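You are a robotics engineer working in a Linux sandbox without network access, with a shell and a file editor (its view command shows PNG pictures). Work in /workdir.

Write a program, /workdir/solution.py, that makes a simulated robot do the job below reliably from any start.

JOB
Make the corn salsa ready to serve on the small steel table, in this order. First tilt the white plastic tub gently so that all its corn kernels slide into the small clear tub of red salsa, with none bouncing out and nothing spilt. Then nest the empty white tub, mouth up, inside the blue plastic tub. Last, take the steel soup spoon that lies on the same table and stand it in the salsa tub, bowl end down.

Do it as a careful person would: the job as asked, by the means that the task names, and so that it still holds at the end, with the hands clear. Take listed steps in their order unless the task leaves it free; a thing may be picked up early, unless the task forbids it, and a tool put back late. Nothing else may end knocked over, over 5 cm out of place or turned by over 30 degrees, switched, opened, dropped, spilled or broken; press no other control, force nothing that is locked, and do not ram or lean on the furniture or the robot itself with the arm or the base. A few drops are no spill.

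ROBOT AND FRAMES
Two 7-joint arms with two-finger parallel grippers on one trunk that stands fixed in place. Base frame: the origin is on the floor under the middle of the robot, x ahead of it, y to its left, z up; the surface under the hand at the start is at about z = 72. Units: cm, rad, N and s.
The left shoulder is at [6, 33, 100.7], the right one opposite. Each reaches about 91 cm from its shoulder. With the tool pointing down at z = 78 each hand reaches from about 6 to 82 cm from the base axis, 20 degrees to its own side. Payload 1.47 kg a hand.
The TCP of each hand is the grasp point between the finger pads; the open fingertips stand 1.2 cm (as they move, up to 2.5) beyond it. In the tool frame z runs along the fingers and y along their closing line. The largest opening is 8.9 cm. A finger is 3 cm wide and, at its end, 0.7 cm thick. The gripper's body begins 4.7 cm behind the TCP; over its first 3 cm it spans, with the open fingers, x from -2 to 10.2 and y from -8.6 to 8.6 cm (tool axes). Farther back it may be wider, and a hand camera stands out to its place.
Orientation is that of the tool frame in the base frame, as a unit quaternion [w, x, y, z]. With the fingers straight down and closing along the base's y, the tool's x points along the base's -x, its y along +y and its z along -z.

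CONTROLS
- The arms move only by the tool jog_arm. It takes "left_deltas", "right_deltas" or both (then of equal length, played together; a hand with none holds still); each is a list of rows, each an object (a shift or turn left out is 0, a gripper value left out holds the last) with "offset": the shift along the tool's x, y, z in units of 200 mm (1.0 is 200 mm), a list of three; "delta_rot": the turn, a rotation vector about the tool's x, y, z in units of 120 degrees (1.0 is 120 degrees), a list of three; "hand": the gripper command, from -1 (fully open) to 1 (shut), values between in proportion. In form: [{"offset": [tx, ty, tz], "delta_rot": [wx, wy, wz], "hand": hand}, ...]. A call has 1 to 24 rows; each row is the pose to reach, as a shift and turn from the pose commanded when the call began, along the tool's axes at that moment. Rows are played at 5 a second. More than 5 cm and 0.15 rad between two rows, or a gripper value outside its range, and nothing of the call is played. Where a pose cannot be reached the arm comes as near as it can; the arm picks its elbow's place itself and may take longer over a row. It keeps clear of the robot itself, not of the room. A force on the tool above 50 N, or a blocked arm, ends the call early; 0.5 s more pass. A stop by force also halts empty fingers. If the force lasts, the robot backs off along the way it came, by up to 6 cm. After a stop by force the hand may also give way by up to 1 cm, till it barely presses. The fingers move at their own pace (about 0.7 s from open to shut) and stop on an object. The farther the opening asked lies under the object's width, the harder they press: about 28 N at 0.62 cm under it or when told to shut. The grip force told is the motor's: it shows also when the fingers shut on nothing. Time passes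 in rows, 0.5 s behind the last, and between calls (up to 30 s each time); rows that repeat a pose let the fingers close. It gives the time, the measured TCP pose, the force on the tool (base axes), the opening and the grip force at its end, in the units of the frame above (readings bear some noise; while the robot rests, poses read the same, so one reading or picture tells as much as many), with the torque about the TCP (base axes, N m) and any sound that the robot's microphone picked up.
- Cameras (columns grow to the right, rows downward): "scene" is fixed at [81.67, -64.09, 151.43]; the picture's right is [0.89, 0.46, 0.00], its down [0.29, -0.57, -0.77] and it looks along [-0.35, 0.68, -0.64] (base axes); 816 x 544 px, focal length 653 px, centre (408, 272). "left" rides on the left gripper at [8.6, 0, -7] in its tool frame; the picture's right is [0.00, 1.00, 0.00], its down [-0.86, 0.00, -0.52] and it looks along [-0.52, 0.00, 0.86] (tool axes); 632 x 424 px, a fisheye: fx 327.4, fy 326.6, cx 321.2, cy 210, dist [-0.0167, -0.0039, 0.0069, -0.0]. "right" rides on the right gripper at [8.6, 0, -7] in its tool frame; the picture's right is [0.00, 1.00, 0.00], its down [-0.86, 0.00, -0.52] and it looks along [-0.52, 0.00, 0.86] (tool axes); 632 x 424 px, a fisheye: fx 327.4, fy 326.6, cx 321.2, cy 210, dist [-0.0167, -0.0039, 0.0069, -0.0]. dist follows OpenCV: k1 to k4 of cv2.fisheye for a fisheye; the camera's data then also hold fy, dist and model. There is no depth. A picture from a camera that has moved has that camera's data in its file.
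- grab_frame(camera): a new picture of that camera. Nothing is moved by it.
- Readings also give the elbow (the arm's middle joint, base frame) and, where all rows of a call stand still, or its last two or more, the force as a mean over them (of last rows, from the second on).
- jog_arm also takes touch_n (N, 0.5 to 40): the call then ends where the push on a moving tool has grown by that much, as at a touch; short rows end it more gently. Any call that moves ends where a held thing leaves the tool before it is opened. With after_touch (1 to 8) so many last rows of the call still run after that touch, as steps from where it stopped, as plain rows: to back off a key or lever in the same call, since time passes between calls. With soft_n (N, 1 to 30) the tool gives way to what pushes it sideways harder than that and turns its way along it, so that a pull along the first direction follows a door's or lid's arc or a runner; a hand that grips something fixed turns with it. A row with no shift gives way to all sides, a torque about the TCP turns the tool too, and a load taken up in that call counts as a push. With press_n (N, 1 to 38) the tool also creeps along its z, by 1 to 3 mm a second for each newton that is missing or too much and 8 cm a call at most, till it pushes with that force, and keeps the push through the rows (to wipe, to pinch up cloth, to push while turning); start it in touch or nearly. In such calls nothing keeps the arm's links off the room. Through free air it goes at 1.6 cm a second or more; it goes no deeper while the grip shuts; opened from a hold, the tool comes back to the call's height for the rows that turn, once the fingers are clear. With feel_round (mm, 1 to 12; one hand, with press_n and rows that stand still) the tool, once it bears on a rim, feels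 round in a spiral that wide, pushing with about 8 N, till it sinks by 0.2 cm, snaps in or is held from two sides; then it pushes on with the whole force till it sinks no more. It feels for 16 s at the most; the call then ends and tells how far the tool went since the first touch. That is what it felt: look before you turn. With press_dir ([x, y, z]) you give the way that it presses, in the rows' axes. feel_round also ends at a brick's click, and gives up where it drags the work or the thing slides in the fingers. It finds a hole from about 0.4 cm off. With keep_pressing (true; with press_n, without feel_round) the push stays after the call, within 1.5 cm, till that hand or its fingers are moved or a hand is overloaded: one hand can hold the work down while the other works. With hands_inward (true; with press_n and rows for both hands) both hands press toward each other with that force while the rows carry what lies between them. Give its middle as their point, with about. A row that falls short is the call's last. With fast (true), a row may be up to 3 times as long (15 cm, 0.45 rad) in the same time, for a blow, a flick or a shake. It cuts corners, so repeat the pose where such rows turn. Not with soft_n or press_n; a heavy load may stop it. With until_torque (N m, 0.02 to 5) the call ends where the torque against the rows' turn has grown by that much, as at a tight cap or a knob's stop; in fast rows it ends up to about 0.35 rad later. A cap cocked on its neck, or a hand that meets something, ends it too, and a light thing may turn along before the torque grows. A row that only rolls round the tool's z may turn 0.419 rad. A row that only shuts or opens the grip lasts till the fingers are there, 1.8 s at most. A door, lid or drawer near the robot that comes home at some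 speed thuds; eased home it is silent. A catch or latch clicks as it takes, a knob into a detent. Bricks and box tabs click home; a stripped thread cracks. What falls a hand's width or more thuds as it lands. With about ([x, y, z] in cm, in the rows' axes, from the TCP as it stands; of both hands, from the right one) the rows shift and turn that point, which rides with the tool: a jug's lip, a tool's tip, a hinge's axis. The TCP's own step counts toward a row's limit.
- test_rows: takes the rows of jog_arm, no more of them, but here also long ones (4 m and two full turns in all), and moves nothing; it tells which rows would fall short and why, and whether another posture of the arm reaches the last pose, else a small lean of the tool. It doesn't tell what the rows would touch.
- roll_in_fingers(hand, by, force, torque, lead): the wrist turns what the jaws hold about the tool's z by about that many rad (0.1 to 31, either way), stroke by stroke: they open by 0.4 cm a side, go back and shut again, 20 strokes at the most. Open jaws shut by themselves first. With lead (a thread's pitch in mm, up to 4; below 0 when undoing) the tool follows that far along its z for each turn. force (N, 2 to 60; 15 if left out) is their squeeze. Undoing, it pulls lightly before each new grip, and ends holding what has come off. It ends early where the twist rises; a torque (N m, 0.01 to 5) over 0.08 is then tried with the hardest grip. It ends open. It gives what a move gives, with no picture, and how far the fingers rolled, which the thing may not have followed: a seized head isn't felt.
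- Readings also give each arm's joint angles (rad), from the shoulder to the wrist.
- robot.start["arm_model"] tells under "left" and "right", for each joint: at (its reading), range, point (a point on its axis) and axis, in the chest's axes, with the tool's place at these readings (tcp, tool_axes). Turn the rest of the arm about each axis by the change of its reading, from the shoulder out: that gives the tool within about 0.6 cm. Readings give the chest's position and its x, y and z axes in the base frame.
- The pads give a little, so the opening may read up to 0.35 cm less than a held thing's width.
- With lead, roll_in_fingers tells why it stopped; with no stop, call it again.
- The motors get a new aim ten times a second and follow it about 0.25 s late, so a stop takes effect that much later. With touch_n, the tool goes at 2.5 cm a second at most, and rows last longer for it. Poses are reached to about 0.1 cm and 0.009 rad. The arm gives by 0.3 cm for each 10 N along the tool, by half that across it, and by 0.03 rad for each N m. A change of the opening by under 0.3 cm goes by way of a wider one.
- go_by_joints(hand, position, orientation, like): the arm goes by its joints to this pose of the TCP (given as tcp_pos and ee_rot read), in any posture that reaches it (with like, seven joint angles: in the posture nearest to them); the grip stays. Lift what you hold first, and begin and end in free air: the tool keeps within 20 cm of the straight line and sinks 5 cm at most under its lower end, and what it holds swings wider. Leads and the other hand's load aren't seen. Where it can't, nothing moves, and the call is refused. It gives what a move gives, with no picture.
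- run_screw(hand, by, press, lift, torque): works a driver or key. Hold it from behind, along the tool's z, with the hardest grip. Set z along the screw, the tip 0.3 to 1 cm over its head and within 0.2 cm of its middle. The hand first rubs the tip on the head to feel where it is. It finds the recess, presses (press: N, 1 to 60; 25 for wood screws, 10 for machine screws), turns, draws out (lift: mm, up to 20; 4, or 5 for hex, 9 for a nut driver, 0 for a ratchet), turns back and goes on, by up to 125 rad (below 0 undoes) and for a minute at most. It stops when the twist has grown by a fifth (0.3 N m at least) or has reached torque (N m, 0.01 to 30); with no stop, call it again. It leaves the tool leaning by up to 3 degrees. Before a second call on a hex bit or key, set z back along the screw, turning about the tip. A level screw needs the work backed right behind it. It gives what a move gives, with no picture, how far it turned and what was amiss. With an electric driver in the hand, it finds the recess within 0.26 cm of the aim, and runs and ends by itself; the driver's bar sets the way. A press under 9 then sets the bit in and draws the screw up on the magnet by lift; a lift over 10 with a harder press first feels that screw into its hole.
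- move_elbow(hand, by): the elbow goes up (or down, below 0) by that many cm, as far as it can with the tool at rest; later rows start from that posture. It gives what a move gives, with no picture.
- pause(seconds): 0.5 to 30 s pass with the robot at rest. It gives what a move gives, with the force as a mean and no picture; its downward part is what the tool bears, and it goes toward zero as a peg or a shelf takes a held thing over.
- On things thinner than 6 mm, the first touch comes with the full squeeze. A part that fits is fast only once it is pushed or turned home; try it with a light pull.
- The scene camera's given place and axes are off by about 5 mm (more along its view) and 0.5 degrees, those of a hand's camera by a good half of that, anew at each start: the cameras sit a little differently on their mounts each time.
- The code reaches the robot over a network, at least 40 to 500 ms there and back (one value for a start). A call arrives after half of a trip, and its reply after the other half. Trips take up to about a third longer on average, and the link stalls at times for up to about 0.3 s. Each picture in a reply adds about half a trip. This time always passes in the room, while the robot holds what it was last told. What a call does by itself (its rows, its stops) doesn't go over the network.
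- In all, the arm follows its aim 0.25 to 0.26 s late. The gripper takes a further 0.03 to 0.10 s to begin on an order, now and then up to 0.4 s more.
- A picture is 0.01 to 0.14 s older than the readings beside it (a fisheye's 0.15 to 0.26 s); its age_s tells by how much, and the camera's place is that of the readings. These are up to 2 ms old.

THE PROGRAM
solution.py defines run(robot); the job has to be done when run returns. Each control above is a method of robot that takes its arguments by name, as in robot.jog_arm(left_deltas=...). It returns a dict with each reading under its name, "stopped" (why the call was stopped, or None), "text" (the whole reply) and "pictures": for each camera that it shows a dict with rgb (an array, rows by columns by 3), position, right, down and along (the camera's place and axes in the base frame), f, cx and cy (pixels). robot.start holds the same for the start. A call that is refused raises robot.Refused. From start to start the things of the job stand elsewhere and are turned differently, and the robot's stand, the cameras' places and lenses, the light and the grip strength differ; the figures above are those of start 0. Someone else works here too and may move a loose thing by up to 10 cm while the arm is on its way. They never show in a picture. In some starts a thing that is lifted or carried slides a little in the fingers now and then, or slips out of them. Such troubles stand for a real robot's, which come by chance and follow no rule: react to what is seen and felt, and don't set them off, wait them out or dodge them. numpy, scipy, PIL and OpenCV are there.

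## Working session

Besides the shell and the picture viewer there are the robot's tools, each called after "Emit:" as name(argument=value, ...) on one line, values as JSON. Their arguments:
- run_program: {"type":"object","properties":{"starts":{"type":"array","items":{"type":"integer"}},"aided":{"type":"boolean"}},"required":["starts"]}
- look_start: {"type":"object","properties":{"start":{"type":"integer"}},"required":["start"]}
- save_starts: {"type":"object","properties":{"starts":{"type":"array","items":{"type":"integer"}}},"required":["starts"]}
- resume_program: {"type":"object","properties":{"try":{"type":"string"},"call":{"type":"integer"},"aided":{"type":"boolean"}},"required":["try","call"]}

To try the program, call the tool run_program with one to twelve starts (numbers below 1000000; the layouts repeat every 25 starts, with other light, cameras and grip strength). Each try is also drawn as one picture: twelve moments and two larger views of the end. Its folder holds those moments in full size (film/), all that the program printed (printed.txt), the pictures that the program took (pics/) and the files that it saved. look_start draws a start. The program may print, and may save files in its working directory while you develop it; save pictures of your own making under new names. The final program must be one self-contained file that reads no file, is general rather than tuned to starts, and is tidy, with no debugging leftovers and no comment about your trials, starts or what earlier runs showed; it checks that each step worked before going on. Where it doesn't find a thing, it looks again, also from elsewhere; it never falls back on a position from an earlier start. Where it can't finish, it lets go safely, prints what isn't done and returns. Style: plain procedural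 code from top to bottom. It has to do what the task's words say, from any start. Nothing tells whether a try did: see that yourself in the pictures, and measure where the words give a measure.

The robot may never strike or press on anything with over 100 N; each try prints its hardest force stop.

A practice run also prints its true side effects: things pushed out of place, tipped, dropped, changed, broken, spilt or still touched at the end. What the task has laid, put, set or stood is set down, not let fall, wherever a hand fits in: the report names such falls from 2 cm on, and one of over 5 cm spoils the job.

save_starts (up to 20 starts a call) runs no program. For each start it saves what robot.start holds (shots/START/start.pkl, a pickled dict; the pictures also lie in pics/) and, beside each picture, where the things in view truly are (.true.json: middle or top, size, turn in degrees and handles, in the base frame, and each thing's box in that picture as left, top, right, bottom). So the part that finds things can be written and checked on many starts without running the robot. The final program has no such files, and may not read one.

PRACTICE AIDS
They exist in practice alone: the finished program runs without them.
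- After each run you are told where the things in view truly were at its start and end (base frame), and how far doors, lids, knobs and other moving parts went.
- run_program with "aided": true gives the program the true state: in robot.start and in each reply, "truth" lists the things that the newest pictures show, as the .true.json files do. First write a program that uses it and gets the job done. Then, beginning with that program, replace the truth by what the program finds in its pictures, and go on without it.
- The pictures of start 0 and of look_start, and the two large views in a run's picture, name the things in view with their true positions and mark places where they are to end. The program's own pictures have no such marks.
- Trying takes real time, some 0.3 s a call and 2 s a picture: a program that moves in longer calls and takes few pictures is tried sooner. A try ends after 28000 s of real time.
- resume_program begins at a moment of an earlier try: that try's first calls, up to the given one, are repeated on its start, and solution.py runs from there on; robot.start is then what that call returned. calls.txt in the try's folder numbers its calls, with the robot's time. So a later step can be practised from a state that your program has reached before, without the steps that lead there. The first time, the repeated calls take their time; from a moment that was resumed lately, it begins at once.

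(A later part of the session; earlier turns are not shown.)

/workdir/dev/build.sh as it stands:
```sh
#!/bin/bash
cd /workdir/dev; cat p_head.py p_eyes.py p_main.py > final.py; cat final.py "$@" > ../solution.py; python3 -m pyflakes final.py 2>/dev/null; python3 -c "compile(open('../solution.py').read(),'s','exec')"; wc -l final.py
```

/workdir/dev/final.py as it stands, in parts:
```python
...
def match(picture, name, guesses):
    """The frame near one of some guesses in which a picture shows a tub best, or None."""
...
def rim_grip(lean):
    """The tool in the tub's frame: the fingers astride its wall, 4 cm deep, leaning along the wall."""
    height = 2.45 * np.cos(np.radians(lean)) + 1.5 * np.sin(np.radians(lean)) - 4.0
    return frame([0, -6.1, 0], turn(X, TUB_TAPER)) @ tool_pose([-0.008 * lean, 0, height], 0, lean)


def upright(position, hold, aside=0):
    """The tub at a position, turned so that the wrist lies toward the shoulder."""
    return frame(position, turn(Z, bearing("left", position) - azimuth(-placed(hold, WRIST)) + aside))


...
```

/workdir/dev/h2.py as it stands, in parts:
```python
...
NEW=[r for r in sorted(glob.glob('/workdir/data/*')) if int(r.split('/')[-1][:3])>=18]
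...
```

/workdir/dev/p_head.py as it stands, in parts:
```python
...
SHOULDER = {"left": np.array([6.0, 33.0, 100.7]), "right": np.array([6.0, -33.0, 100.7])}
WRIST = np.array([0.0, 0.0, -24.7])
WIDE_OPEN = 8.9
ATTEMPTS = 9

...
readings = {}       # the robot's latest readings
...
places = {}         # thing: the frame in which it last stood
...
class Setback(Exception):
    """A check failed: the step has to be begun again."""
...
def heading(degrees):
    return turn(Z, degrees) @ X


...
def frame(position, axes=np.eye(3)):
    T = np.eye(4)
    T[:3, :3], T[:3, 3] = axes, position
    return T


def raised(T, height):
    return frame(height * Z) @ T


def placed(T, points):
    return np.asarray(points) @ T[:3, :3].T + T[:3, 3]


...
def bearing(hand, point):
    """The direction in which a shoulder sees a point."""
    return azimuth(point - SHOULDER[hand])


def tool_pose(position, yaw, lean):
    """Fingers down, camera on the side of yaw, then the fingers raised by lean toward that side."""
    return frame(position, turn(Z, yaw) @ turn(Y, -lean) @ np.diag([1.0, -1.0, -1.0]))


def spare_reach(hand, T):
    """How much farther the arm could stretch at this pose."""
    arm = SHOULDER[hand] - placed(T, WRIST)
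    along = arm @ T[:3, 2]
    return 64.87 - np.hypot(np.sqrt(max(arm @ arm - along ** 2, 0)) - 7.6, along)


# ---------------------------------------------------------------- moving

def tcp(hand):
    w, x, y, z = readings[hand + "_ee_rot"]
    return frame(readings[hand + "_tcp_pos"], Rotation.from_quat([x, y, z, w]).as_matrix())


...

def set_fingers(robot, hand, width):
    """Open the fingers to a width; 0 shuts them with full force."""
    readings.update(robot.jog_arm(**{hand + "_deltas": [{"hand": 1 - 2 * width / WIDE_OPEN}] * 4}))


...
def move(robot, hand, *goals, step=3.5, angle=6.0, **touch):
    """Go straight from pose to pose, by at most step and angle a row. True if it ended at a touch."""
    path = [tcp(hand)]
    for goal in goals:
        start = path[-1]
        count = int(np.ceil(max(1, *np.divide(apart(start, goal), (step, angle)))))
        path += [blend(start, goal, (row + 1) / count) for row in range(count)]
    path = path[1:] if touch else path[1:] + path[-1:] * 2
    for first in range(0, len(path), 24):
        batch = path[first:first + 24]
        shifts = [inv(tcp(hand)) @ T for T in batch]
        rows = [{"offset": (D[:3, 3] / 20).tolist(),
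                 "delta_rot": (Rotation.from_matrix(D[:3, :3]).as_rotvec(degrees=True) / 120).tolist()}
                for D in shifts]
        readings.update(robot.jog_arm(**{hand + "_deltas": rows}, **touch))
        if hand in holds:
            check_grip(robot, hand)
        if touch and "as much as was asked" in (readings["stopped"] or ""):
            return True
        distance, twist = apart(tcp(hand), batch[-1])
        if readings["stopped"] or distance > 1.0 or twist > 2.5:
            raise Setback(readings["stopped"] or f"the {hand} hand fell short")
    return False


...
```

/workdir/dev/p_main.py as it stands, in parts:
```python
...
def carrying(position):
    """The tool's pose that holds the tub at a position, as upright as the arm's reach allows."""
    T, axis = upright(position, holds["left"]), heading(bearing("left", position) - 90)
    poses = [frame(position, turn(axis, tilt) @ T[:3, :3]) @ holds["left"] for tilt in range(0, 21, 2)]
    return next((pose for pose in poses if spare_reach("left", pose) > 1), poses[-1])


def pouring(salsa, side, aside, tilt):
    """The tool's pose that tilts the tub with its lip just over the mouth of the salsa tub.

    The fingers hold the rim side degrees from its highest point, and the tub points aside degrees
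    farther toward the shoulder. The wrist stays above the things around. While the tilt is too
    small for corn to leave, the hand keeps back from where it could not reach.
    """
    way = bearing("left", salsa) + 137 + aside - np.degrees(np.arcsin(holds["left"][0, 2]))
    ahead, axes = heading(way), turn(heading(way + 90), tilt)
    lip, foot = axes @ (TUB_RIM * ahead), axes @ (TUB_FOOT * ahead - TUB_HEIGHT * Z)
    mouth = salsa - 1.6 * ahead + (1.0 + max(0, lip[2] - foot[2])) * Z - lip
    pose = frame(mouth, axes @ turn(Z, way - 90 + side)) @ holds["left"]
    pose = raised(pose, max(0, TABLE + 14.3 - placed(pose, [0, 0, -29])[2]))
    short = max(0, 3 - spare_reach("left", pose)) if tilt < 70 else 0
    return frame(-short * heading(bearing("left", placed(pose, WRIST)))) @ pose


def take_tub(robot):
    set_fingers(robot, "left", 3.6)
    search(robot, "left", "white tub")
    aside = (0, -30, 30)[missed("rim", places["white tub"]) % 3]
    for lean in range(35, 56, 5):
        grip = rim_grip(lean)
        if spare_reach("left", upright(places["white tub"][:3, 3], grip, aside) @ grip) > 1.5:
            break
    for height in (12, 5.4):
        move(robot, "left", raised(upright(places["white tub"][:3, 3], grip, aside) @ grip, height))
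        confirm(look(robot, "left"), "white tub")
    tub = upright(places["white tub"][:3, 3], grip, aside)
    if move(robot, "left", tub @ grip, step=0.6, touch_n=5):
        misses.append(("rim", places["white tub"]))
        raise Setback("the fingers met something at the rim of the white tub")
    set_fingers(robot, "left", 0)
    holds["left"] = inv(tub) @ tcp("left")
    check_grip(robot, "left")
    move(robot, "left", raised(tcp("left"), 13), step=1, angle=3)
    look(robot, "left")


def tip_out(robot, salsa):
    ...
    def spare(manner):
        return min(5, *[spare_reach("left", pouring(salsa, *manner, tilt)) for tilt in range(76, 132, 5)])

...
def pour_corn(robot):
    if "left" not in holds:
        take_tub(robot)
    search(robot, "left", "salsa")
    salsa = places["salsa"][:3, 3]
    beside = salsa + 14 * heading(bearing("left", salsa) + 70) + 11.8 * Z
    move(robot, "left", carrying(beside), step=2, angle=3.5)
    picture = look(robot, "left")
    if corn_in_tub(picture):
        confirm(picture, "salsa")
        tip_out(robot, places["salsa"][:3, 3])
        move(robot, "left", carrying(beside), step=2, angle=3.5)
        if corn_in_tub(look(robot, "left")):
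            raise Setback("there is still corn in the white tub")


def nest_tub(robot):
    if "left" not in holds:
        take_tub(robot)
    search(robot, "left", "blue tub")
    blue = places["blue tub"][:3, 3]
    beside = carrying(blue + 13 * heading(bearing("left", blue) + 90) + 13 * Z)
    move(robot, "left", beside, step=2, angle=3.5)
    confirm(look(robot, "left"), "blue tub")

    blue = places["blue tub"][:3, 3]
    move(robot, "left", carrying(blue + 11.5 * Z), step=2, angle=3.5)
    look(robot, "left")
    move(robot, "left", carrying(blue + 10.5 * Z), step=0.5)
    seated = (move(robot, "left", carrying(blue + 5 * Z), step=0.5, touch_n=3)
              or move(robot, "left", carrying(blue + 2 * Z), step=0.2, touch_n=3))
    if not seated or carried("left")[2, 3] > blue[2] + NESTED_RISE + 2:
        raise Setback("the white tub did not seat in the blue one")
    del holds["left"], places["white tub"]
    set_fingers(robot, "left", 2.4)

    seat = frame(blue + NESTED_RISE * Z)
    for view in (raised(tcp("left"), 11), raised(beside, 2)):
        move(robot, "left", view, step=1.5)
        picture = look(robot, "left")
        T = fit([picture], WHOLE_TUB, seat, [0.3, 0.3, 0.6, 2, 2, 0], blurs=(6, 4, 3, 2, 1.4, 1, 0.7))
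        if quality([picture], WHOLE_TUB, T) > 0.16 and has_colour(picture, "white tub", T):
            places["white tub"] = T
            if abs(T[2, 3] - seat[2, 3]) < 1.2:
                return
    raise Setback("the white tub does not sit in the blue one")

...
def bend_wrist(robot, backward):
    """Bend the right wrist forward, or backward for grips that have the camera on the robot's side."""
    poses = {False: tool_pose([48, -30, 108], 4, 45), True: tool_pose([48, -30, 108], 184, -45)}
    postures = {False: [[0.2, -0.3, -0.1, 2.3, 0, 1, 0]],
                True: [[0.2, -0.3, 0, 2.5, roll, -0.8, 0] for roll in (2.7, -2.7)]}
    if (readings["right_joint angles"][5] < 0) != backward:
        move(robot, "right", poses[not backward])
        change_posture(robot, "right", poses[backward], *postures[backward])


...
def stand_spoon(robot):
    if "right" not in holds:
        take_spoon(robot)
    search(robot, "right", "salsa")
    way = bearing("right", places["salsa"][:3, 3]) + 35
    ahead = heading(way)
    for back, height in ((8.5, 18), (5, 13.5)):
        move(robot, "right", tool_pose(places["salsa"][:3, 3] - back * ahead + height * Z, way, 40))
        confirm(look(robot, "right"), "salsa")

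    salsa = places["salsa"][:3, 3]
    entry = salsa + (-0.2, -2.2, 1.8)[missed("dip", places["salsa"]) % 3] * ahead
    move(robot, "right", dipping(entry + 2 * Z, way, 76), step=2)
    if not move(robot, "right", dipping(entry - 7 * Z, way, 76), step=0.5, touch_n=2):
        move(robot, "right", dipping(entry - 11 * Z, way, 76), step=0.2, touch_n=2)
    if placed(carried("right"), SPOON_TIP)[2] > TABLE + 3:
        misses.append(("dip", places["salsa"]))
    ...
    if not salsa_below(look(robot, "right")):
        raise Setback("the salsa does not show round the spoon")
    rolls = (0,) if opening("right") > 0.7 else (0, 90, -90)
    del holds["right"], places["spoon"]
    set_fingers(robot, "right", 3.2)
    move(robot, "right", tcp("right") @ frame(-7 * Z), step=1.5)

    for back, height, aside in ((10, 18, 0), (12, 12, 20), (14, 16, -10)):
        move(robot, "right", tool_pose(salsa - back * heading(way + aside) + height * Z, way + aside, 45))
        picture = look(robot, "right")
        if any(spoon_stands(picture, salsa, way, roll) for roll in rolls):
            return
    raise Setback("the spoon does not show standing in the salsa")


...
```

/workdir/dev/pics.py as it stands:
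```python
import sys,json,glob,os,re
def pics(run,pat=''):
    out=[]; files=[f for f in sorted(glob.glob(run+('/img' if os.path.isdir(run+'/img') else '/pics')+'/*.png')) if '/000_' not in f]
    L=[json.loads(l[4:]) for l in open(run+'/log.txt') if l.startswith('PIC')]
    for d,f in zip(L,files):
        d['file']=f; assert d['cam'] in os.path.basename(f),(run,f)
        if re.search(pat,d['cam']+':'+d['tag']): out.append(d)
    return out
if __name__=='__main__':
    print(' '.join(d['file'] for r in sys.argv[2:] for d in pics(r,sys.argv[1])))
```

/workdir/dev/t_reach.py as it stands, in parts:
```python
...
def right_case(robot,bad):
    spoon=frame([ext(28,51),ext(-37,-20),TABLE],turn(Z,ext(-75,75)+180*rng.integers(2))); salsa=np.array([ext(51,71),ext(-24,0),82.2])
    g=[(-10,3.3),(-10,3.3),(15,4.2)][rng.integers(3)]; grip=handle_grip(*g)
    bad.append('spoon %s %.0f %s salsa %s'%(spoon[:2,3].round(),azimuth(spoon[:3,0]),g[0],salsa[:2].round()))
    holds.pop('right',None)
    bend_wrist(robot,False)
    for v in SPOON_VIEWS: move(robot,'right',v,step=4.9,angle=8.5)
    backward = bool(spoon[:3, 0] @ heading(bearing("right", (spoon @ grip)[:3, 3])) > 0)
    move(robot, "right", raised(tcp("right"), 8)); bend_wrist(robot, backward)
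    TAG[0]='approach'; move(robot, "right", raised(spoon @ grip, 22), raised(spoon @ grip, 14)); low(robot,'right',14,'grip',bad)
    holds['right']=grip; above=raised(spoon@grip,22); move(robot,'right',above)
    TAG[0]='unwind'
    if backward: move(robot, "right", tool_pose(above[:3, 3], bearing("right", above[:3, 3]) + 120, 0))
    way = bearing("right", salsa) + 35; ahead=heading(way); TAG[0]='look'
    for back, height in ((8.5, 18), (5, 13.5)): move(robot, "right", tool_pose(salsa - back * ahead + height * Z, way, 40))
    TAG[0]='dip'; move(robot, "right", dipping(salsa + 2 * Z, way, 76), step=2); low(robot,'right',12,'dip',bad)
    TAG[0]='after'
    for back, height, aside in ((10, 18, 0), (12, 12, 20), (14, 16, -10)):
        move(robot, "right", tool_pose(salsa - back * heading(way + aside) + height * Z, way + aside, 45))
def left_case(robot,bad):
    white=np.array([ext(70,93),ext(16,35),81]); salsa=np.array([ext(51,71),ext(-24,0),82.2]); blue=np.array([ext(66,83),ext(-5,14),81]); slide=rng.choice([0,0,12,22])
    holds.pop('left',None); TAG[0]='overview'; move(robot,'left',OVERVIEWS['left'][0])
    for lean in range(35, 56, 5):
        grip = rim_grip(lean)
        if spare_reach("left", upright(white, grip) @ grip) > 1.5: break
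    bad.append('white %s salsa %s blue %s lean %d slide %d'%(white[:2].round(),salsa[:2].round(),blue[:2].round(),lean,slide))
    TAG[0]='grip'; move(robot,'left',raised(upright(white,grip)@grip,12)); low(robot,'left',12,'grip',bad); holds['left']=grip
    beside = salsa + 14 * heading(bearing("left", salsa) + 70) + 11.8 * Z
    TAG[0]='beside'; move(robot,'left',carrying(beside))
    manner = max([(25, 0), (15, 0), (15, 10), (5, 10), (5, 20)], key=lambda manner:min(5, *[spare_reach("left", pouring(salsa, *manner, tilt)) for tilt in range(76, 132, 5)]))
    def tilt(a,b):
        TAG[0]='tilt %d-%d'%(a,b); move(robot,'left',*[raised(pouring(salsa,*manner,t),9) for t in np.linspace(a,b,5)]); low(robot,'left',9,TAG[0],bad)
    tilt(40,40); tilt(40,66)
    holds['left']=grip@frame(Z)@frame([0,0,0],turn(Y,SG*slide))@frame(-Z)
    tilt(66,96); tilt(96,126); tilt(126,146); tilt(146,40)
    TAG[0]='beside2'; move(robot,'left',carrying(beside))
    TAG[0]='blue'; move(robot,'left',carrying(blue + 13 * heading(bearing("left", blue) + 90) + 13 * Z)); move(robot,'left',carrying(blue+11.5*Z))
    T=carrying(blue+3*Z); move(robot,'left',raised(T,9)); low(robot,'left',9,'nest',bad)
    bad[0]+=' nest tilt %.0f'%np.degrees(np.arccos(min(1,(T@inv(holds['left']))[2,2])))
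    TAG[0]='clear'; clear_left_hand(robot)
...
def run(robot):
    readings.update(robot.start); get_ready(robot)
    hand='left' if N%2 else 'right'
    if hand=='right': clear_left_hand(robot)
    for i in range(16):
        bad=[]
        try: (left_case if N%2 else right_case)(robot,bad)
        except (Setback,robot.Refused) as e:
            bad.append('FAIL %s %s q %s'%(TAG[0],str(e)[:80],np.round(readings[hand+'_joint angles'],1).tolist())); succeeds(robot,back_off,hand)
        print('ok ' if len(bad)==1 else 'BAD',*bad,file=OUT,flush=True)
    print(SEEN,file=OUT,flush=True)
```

```bash
cd /workdir; cut -c1-100 runs/028_start27/reach.txt | head -16 | cut -c1-3 | tr '\n' ' '; python3 - <<'EOF'
import glob,re,cv2,numpy as np
for hand in ('left','right'):
  out=[]
  for r in sorted(glob.glob('data/0[12]*')):
    if int(r[5:8])<18: continue
    for l in open(r+'/log.txt'):
        m=re.match(r'\d+ (jog|go_) '+hand+r' .*? q (\[.*?\]) elb (\[.*?\]) F \[.*?\] (\S+)',l)
        if m: q=eval(m[2]); e=eval(m[3]); out.append((e[2],q[3],q[5],r[5:],m[4],e))
  print(hand,'lowest elbow',[(o[5],o[3],o[4][:10]) for o in sorted(out)[:1]+sorted(out)[20:21]],'min q4',min(o[1] for o in out),'min q6',min(o[2] for o in out))
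F=sorted(glob.glob('runs/028_start27/film/*')); ims=[cv2.resize(cv2.imread(f),(340,227)) for f in F]
for i,f in zip(ims,F): cv2.putText(i,f.split('/')[-1],(3,14),0,.5,(0,255,255),1)
cv2.imwrite('/tmp/a.png',np.vstack([np.hstack(ims[i:i+4]) for i in (0,4,8)]))
EOF
```

```text
BAD BAD ok  ok  ok  ok  ok  ok  ok  ok  ok  ok  ok  ok  BAD ok  left lowest elbow [([35, 29, 98], '020_start88', 'tilt_tub<p'), ([27, 13, 108], '020_start88', 'pour_corn')] min q4 0.4 min q6 -0.1
right lowest elbow [([28, -47, 87], '025_start101', 'stand_spoo'), ([13, -62, 99], '025_start102', 'stand_spoo')] min q4 0.4 min q6 -1.6
```

View /tmp/a.png

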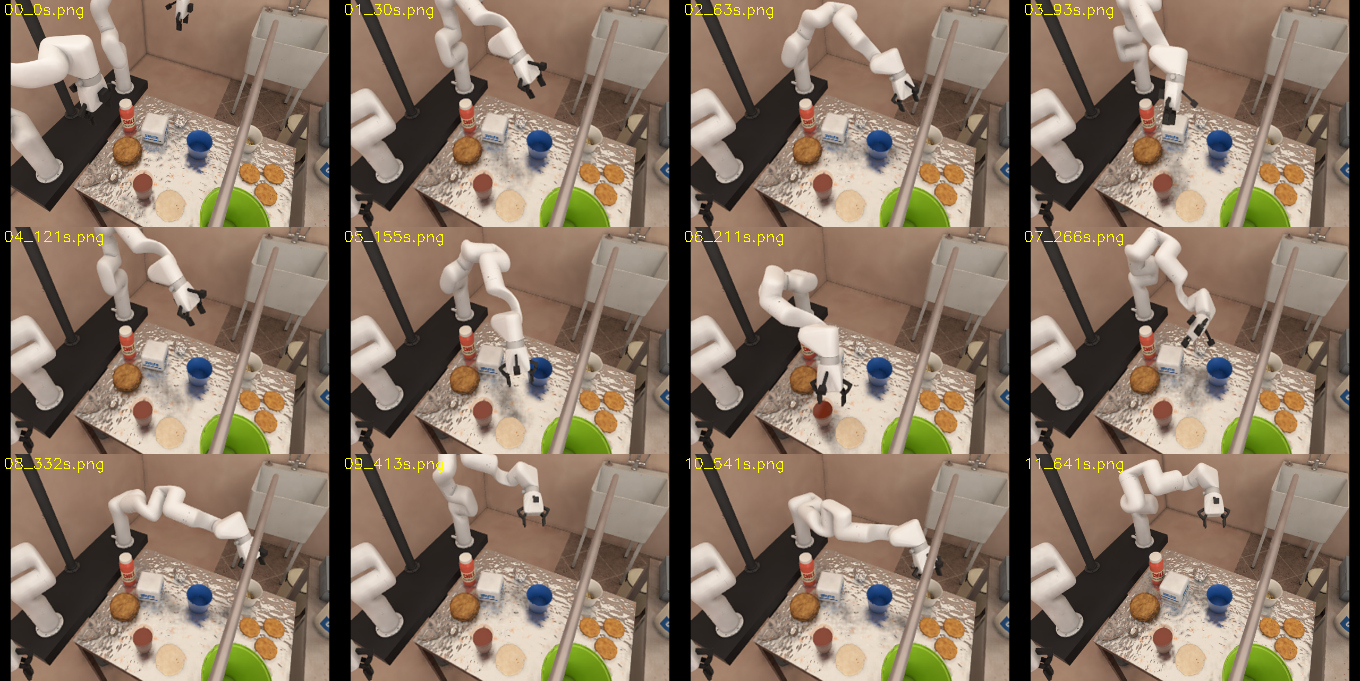

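```bash
cd /workdir/dev; python3 - <<'EOF'
s=open('p_head.py').read()
def sub(a,b,new):
    global s
    i=s.index(a); j=s.index(b,i); s=s[:i]+new+s[j:]
sub('def spare_reach(','# ---------------------------------------------------------------- moving','')
s=s.replace('''def set_fingers(robot''','''def bent_backward(hand):
    return hand == "right" and readings["right_joint angles"][5] < 0


def spare_reach(hand, T):
    """How much farther the arm could stretch at this pose, with the wrist bent the way it is now."""
    arm = SHOULDER[hand] - placed(T, WRIST)
    along = arm @ T[:3, 2]
    across = np.sqrt(max(arm @ arm - along ** 2, 0)) + WRIST_CRANK * (1 if bent_backward(hand) else -1)
    return ARM_LENGTH - np.hypot(across, along)


def within_reach(hand, T):
    """The pose, drawn back toward the shoulder if the arm would be nearly straight there."""
    return frame(-max(0, 3 - spare_reach(hand, T)) * heading(bearing(hand, placed(T, WRIST)))) @ T


def set_fingers(robot''')
s=s.replace('''WRIST = np.array([0.0, 0.0, -24.7])
''','''WRIST = np.array([0.0, 0.0, -24.7])
ARM_LENGTH, WRIST_CRANK = 64.87, 7.6
''')
s=s.replace('''    path = [tcp(hand)]
    for goal in goals:''','''    if min(spare_reach(hand, goal) for goal in goals) < 0:
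        raise Setback(f"the {hand} hand cannot reach that far")
    path = [tcp(hand)]
    for goal in goals:''')
open('p_head.py','w').write(s)
s=open('p_main.py').read()
sub('    short = max(0, 3 - spare_reach("left", pose))','\n\ndef take_tub','    return within_reach("left", pose) if tilt < 70 else pose\n')
s=s.replace('move(robot, "left", carrying(beside), step=2, angle=3.5)','move(robot, "left", within_reach("left", carrying(beside)), step=2, angle=3.5)')
s=s.replace('beside = carrying(blue + 13 * heading(bearing("left", blue) + 90) + 13 * Z)','beside = within_reach("left", carrying(blue + 13 * heading(bearing("left", blue) + 90) + 13 * Z))')
s=s.replace('for view in (raised(tcp("left"), 11), raised(beside, 2)):\n        move(robot, "left", view, step=1.5)','move(robot, "left", raised(tcp("left"), 6), step=1.5)\n    for view in (raised(tcp("left"), 5), raised(beside, 2)):\n        move(robot, "left", within_reach("left", view), step=1.5)')
s=s.replace('''    if (readings["right_joint angles"][5] < 0) != backward:''','''    if bent_backward("right") != backward:''')
s=s.replace('''        move(robot, "right", tool_pose(places["salsa"][:3, 3] - back * ahead + height * Z, way, 40))
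''','''        view = tool_pose(places["salsa"][:3, 3] - back * ahead + height * Z, way, 40)
        move(robot, "right", within_reach("right", view))
''')
s=s.replace('''        move(robot, "right", tool_pose(salsa - back * heading(way + aside) + height * Z, way + aside, 45))
''','''        view = tool_pose(salsa - back * heading(way + aside) + height * Z, way + aside, 45)
        move(robot, "right", within_reach("right", view))
''')
open('p_main.py','w').write(s)
EOF
./build.sh; cat > e16.py <<'EOF'
exec(open('/workdir/dev/h2.py').read())
R={}
for r in NEW:
    q={}
    for l in open(r+'/log.txt'):
        m=re.match(r'\d+ (jog|go_) (left|right) .*? q (\[.*?\])',l)
        if m: q[m[2]]=eval(m[3])
        if l.startswith('PIC'):
            d=json.loads(l[4:]); h=d['cam']
            readings[h+'_joint angles']=q[h]
            R.setdefault((h,bent_backward(h),q[h][3]),[]).append(spare_reach(h,np.array(d['tcp'])))
for q4 in np.round(np.arange(.4,1.9,.1),1):
    print(q4,*['%s%s %.1f..%.1f'%(h,'-back' if b else '',min(R[h,b,q4]),max(R[h,b,q4])) for h,b in (('left',False),('right',False),('right',True)) if (h,b,q4) in R],sep=' | ')
EOF
python3 e16.py
```

```text
818 final.py
0.4
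0.5
0.6
0.7 | left 1.1..1.1
0.8 | left 1.4..1.4
0.9 | left 1.7..2.2
1.0 | left 2.6..3.5
1.1 | left 3.6..4.5
1.2 | left 4.6..7.0 | right 4.7..5.3
1.3 | left 6.4..8.4 | right 5.8..6.0 | right-back 6.0..6.0
1.4 | left 7.2..10.0
1.5 | left 8.9..12.0 | right 9.3..11.0 | right-back 8.8..9.7
1.6 | left 10.5..14.4 | right 10.8..11.0 | right-back 9.9..10.2
1.7 | left 12.4..16.4 | right-back 11.4..12.9
1.8 | left 14.2..18.7 | right 14.6..16.5 | right-back 12.8..15.9
```

```bash
cd /workdir/dev; cat > e17.py <<'EOF'
exec(open('/workdir/dev/h2.py').read())
for d in (78,81,84,87,90,93):
    p=np.array([6+d,33,81.])
    print(d,*['%d: %.1f/%.1f'%(l,spare_reach('left',upright(p,rim_grip(l))@rim_grip(l)),spare_reach('left',raised(upright(p,rim_grip(l))@rim_grip(l),13))) for l in range(35,61,5)],sep='  ')
seen={}
for r in NEW:
    P=[d for d in pics(r,'left:take_tub') if d['H']]
    if P:
        w=np.array(P[0]['places']['white tub'])[:2,3]; seen[int(r.split('start')[1])%25]=(round(np.hypot(*(w-[6,33]))),round(np.degrees(np.arcsin(P[0]['H'][0][2]))))
print(seen)
EOF
python3 e17.py
```

```text
78  35: 10.1/9.8  40: 10.9/11.0  45: 11.5/12.1  50: 12.0/13.0  55: 12.1/13.7  60: 12.1/14.1
81  35: 7.1/6.8  40: 7.9/8.0  45: 8.6/9.1  50: 9.0/10.0  55: 9.2/10.7  60: 9.2/11.1
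84  35: 4.1/3.8  40: 5.0/5.0  45: 5.6/6.1  50: 6.1/7.0  55: 6.3/7.7  60: 6.3/8.1
87  35: 1.1/0.8  40: 2.0/2.0  45: 2.7/3.1  50: 3.1/4.0  55: 3.4/4.7  60: 3.4/5.1
90  35: -1.8/-2.1  40: -1.0/-0.9  45: -0.3/0.1  50: 0.2/1.0  55: 0.4/1.7  60: 0.5/2.1
93  35: -4.8/-5.1  40: -4.0/-3.9  45: -3.3/-2.9  50: -2.8/-2.0  55: -2.5/-1.3  60: -2.5/-0.9
{0: (66, 35), 1: (70, 35), 2: (85, 35), 3: (77, 35), 4: (70, 35), 5: (71, 35), 6: (68, 35), 7: (86, 35), 8: (75, 35), 9: (80, 35), 10: (71, 35), 11: (75, 35), 12: (66, 35), 13: (72, 35), 14: (72, 35)}
```

```bash
cd /workdir/dev; python3 - <<'EOF'
s=open('t_reach.py').read()
s=s.replace("move(robot,'left',carrying(beside))","move(robot,'left',within_reach('left',carrying(beside)))")
s=s.replace("move(robot,'left',carrying(blue + 13 * heading(bearing(\"left\", blue) + 90) + 13 * Z))","move(robot,'left',within_reach('left',carrying(blue + 13 * heading(bearing(\"left\", blue) + 90) + 13 * Z)))")
s=s.replace('move(robot, "right", tool_pose(salsa - back * ahead + height * Z, way, 40))','move(robot, "right", within_reach("right",tool_pose(salsa - back * ahead + height * Z, way, 40)))')
s=s.replace('move(robot, "right", tool_pose(salsa - back * heading(way + aside) + height * Z, way + aside, 45))','move(robot, "right", within_reach("right",tool_pose(salsa - back * heading(way + aside) + height * Z, way + aside, 45)))')
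s=s.replace("print('ok ' if","print('elb',np.round(readings[hand+'_elbow'][2]),'ok ' if")
open('t_reach.py','w').write(s)
EOF
./build.sh t_reach.py
```

```text
818 final.py
```

Emit:
run_program(starts=[2,27,28], aided=true)

```text
start 2: the program ran to its end; ended at 687 s after 295 calls; force stops 0; side effects: none; picture: runs/029_start2/film.png
truly, at the start (base frame, cm): plastic tub middle [90.5, 26.0, 76.5], turned -179.0 degrees; salsa tub middle [52.5, -20.6, 77.1], turned -176.0 degrees; plastic tub middle [68.0, 10.8, 76.5], turned -119.0 degrees; soup spoon middle [31.3, -26.3, 72.9], turned 39.0 degrees; tostada middle [34.4, -7.1, 76.5], turned 30.0 degrees; tostada middle [34.8, -7.0, 75.8], turned -20.0 degrees; tostada middle [34.3, -6.6, 75.1], turned -70.0 degrees; tostada middle [34.8, -7.0, 74.4], turned -120.0 degrees; sealed chilli powder jar middle [26.0, 8.0, 81.5], turned 90.0 degrees
truly, at the end (base frame, cm): plastic tub middle [90.5, 26.0, 76.5], turned -179.0 degrees; salsa tub middle [52.5, -20.6, 77.1], turned -176.0 degrees; plastic tub middle [68.0, 10.8, 76.5], turned -119.0 degrees; soup spoon middle [31.3, -26.3, 72.9], turned 39.0 degrees; tostada middle [34.4, -7.1, 76.5], turned 30.0 degrees; tostada middle [34.8, -7.0, 75.8], turned -20.0 degrees; tostada middle [34.3, -6.6, 75.1], turned -70.0 degrees; tostada middle [34.8, -7.0, 74.4], turned -120.0 degrees; tostada middle [34.2, -7.1, 73.7], turned -170.0 degrees; tostada middle [34.9, -6.8, 73.0], turned 140.0 degrees; tostada middle [34.1, -6.9, 72.3], turned 90.0 degrees; sealed napkin pack middle [42.0, 10.5, 77.0], turned 102.0 degrees; foil ball middle [51.0, 25.0, 74.3], turned 120.0 degrees; sealed chilli powder jar middle [26.0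, 8.0, 81.5], turned 90.0 degrees; tortilla middle [66.3, -20.7, 72.2]
truly, parts that move: bucket handle turns from 93 (shut) to -93 (open) degrees: 93 at the start, 93 to 93 on the way, 93 at the end

start 27: the program ran to its end; ended at 649 s after 337 calls; force stops 0; side effects: none; picture: runs/029_start27/film.png
truly, at the start (base frame, cm): plastic tub middle [90.5, 26.0, 76.5], turned -179.0 degrees; salsa tub middle [52.5, -20.6, 77.1], turned -176.0 degrees; plastic tub middle [68.0, 10.8, 76.5], turned -119.0 degrees; soup spoon middle [31.3, -26.3, 72.9], turned 39.0 degrees; tostada middle [34.4, -7.1, 76.5], turned 30.0 degrees; tostada middle [34.8, -7.0, 75.8], turned -20.0 degrees; tostada middle [34.3, -6.6, 75.1], turned -70.0 degrees; tostada middle [34.8, -7.0, 74.4], turned -120.0 degrees; tostada middle [34.2, -7.1, 73.7], turned -170.0 degrees; tostada middle [34.9, -6.8, 73.0], turned 140.0 degrees; sealed chilli powder jar middle [26.0, 8.0, 81.5], turned 90.0 degrees; tostada middle [34.1, -6.9, 72.3], turned 90.0 degrees
truly, at the end (base frame, cm): plastic tub middle [90.5, 26.0, 76.5], turned -179.0 degrees; salsa tub middle [52.5, -20.6, 77.1], turned -176.0 degrees; plastic tub middle [68.0, 10.8, 76.5], turned -119.0 degrees; soup spoon middle [31.3, -26.3, 72.9], turned 39.0 degrees; foil ball middle [51.0, 25.0, 74.3], turned 120.0 degrees; sealed napkin pack middle [42.0, 10.5, 77.0], turned 102.0 degrees; sealed chilli powder jar middle [26.0, 8.0, 81.5], turned 90.0 degrees
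truly, parts that move: bucket handle turns from 93 (shut) to -93 (open) degrees: 93 at the start, 93 to 93 on the way, 93 at the end; cream pump slides from 0 (shut) to 13 (open) mm: -0 at the start, -0 to -0 on the way, -0 at the end

start 28: the program ran to its end; ended at 765 s after 298 calls; force stops 0; side effects: none; picture: runs/029_start28/film.png
truly, at the start (base frame, cm): plastic tub middle [82.6, 29.8, 76.5], turned 130.0 degrees; salsa tub middle [69.6, -2.0, 77.1], turned 3.0 degrees; plastic tub middle [77.0, 12.0, 76.5], turned 90.0 degrees; soup spoon middle [43.7, -22.0, 72.9], turned 146.0 degrees; tostada middle [39.4, -2.1, 76.5], turned 30.0 degrees; tostada middle [39.8, -2.0, 75.8], turned -20.0 degrees; tostada middle [39.3, -1.6, 75.1], turned -70.0 degrees; tostada middle [39.8, -2.0, 74.4], turned -120.0 degrees
truly, at the end (base frame, cm): plastic tub middle [82.6, 29.8, 76.5], turned 130.0 degrees; salsa tub middle [69.6, -2.0, 77.1], turned 3.0 degrees; plastic tub middle [77.0, 12.0, 76.5], turned 90.0 degrees; soup spoon middle [43.7, -22.0, 72.9], turned 146.0 degrees; tortilla middle [71.3, -15.7, 72.2]; foil ball middle [56.0, 30.0, 74.3], turned 120.0 degrees; sealed napkin pack middle [47.0, 15.5, 77.0], turned 102.0 degrees; tostada middle [39.4, -2.1, 76.5], turned 30.0 degrees; tostada middle [39.8, -2.0, 75.8], turned -20.0 degrees; tostada middle [39.3, -1.6, 75.1], turned -70.0 degrees; tostada middle [39.8, -2.0, 74.4], turned -120.0 degrees; tostada middle [39.2, -2.1, 73.7], turned -170.0 degrees; tostada middle [39.9, -1.8, 73.0], turned 140.0 degrees; tostada middle [39.1, -1.9, 72.3], turned 90.0 degrees; sealed chilli powder jar middle [31.0, 13.0, 81.5], turned 90.0 degrees; green bucket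 middle [97.0, -19.0, 83.5], turned 140.0 degrees
truly, parts that move: bucket handle turns from 93 (shut) to -93 (open) degrees: 93 at the start, 93 to 93 on the way, 93 at the end
```

```bash
cd /workdir; for r in runs/029_*; do echo $r $(grep -c " ok " $r/reach.txt) $(cut -d' ' -f2 $r/reach.txt); grep BAD $r/reach.txt | cut -c1-330; done
```

```text
runs/029_start2 16 129.0 129.0 130.0 129.0 128.0 126.0 126.0 123.0 128.0 104.0 121.0 126.0 125.0 131.0 121.0 125.0 row
runs/029_start27 14 130.0 113.0 120.0 129.0 127.0 126.0 126.0 123.0 121.0 122.0 122.0 127.0 126.0 127.0 109.0 129.0 row
elb 113.0 BAD white [79. 35.] salsa [ 69. -24.] blue [83. 14.] lean 35 slide 22 FAIL tilt 66-96 the left hand cannot reach that far q [0.5, 1.0, 0.5, 0.9, -0.1, 0.3, 0.9]
elb 109.0 BAD white [71. 16.] salsa [ 71. -24.] blue [83. 11.] lean 35 slide 12 FAIL tilt 66-96 the left hand cannot reach that far q [-2.0, -1.2, 1.8, 0.8, 1.9, 0.8, 0.4]
runs/029_start28 16 129.0 125.0 125.0 124.0 129.0 122.0 124.0 124.0 124.0 126.0 130.0 129.0 129.0 129.0 130.0 121.0 row
```

```bash
cd /workdir/dev; sed -i 's/if tilt < 70 else pose/if tilt < 82 else pose/; s/for tilt in range(76, 132, 5)/for tilt in range(86, 132, 5)/' p_main.py; cat > t_lean.py <<'EOF'

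import os
N=int(os.getcwd().split('start')[1]); _rg=rim_grip
def rim_grip(lean): return _rg(max(lean,{157:45,159:55}.get(N,0)))
EOF
./build.sh p_log.py t_lean.py
```

```text
818 final.py
```

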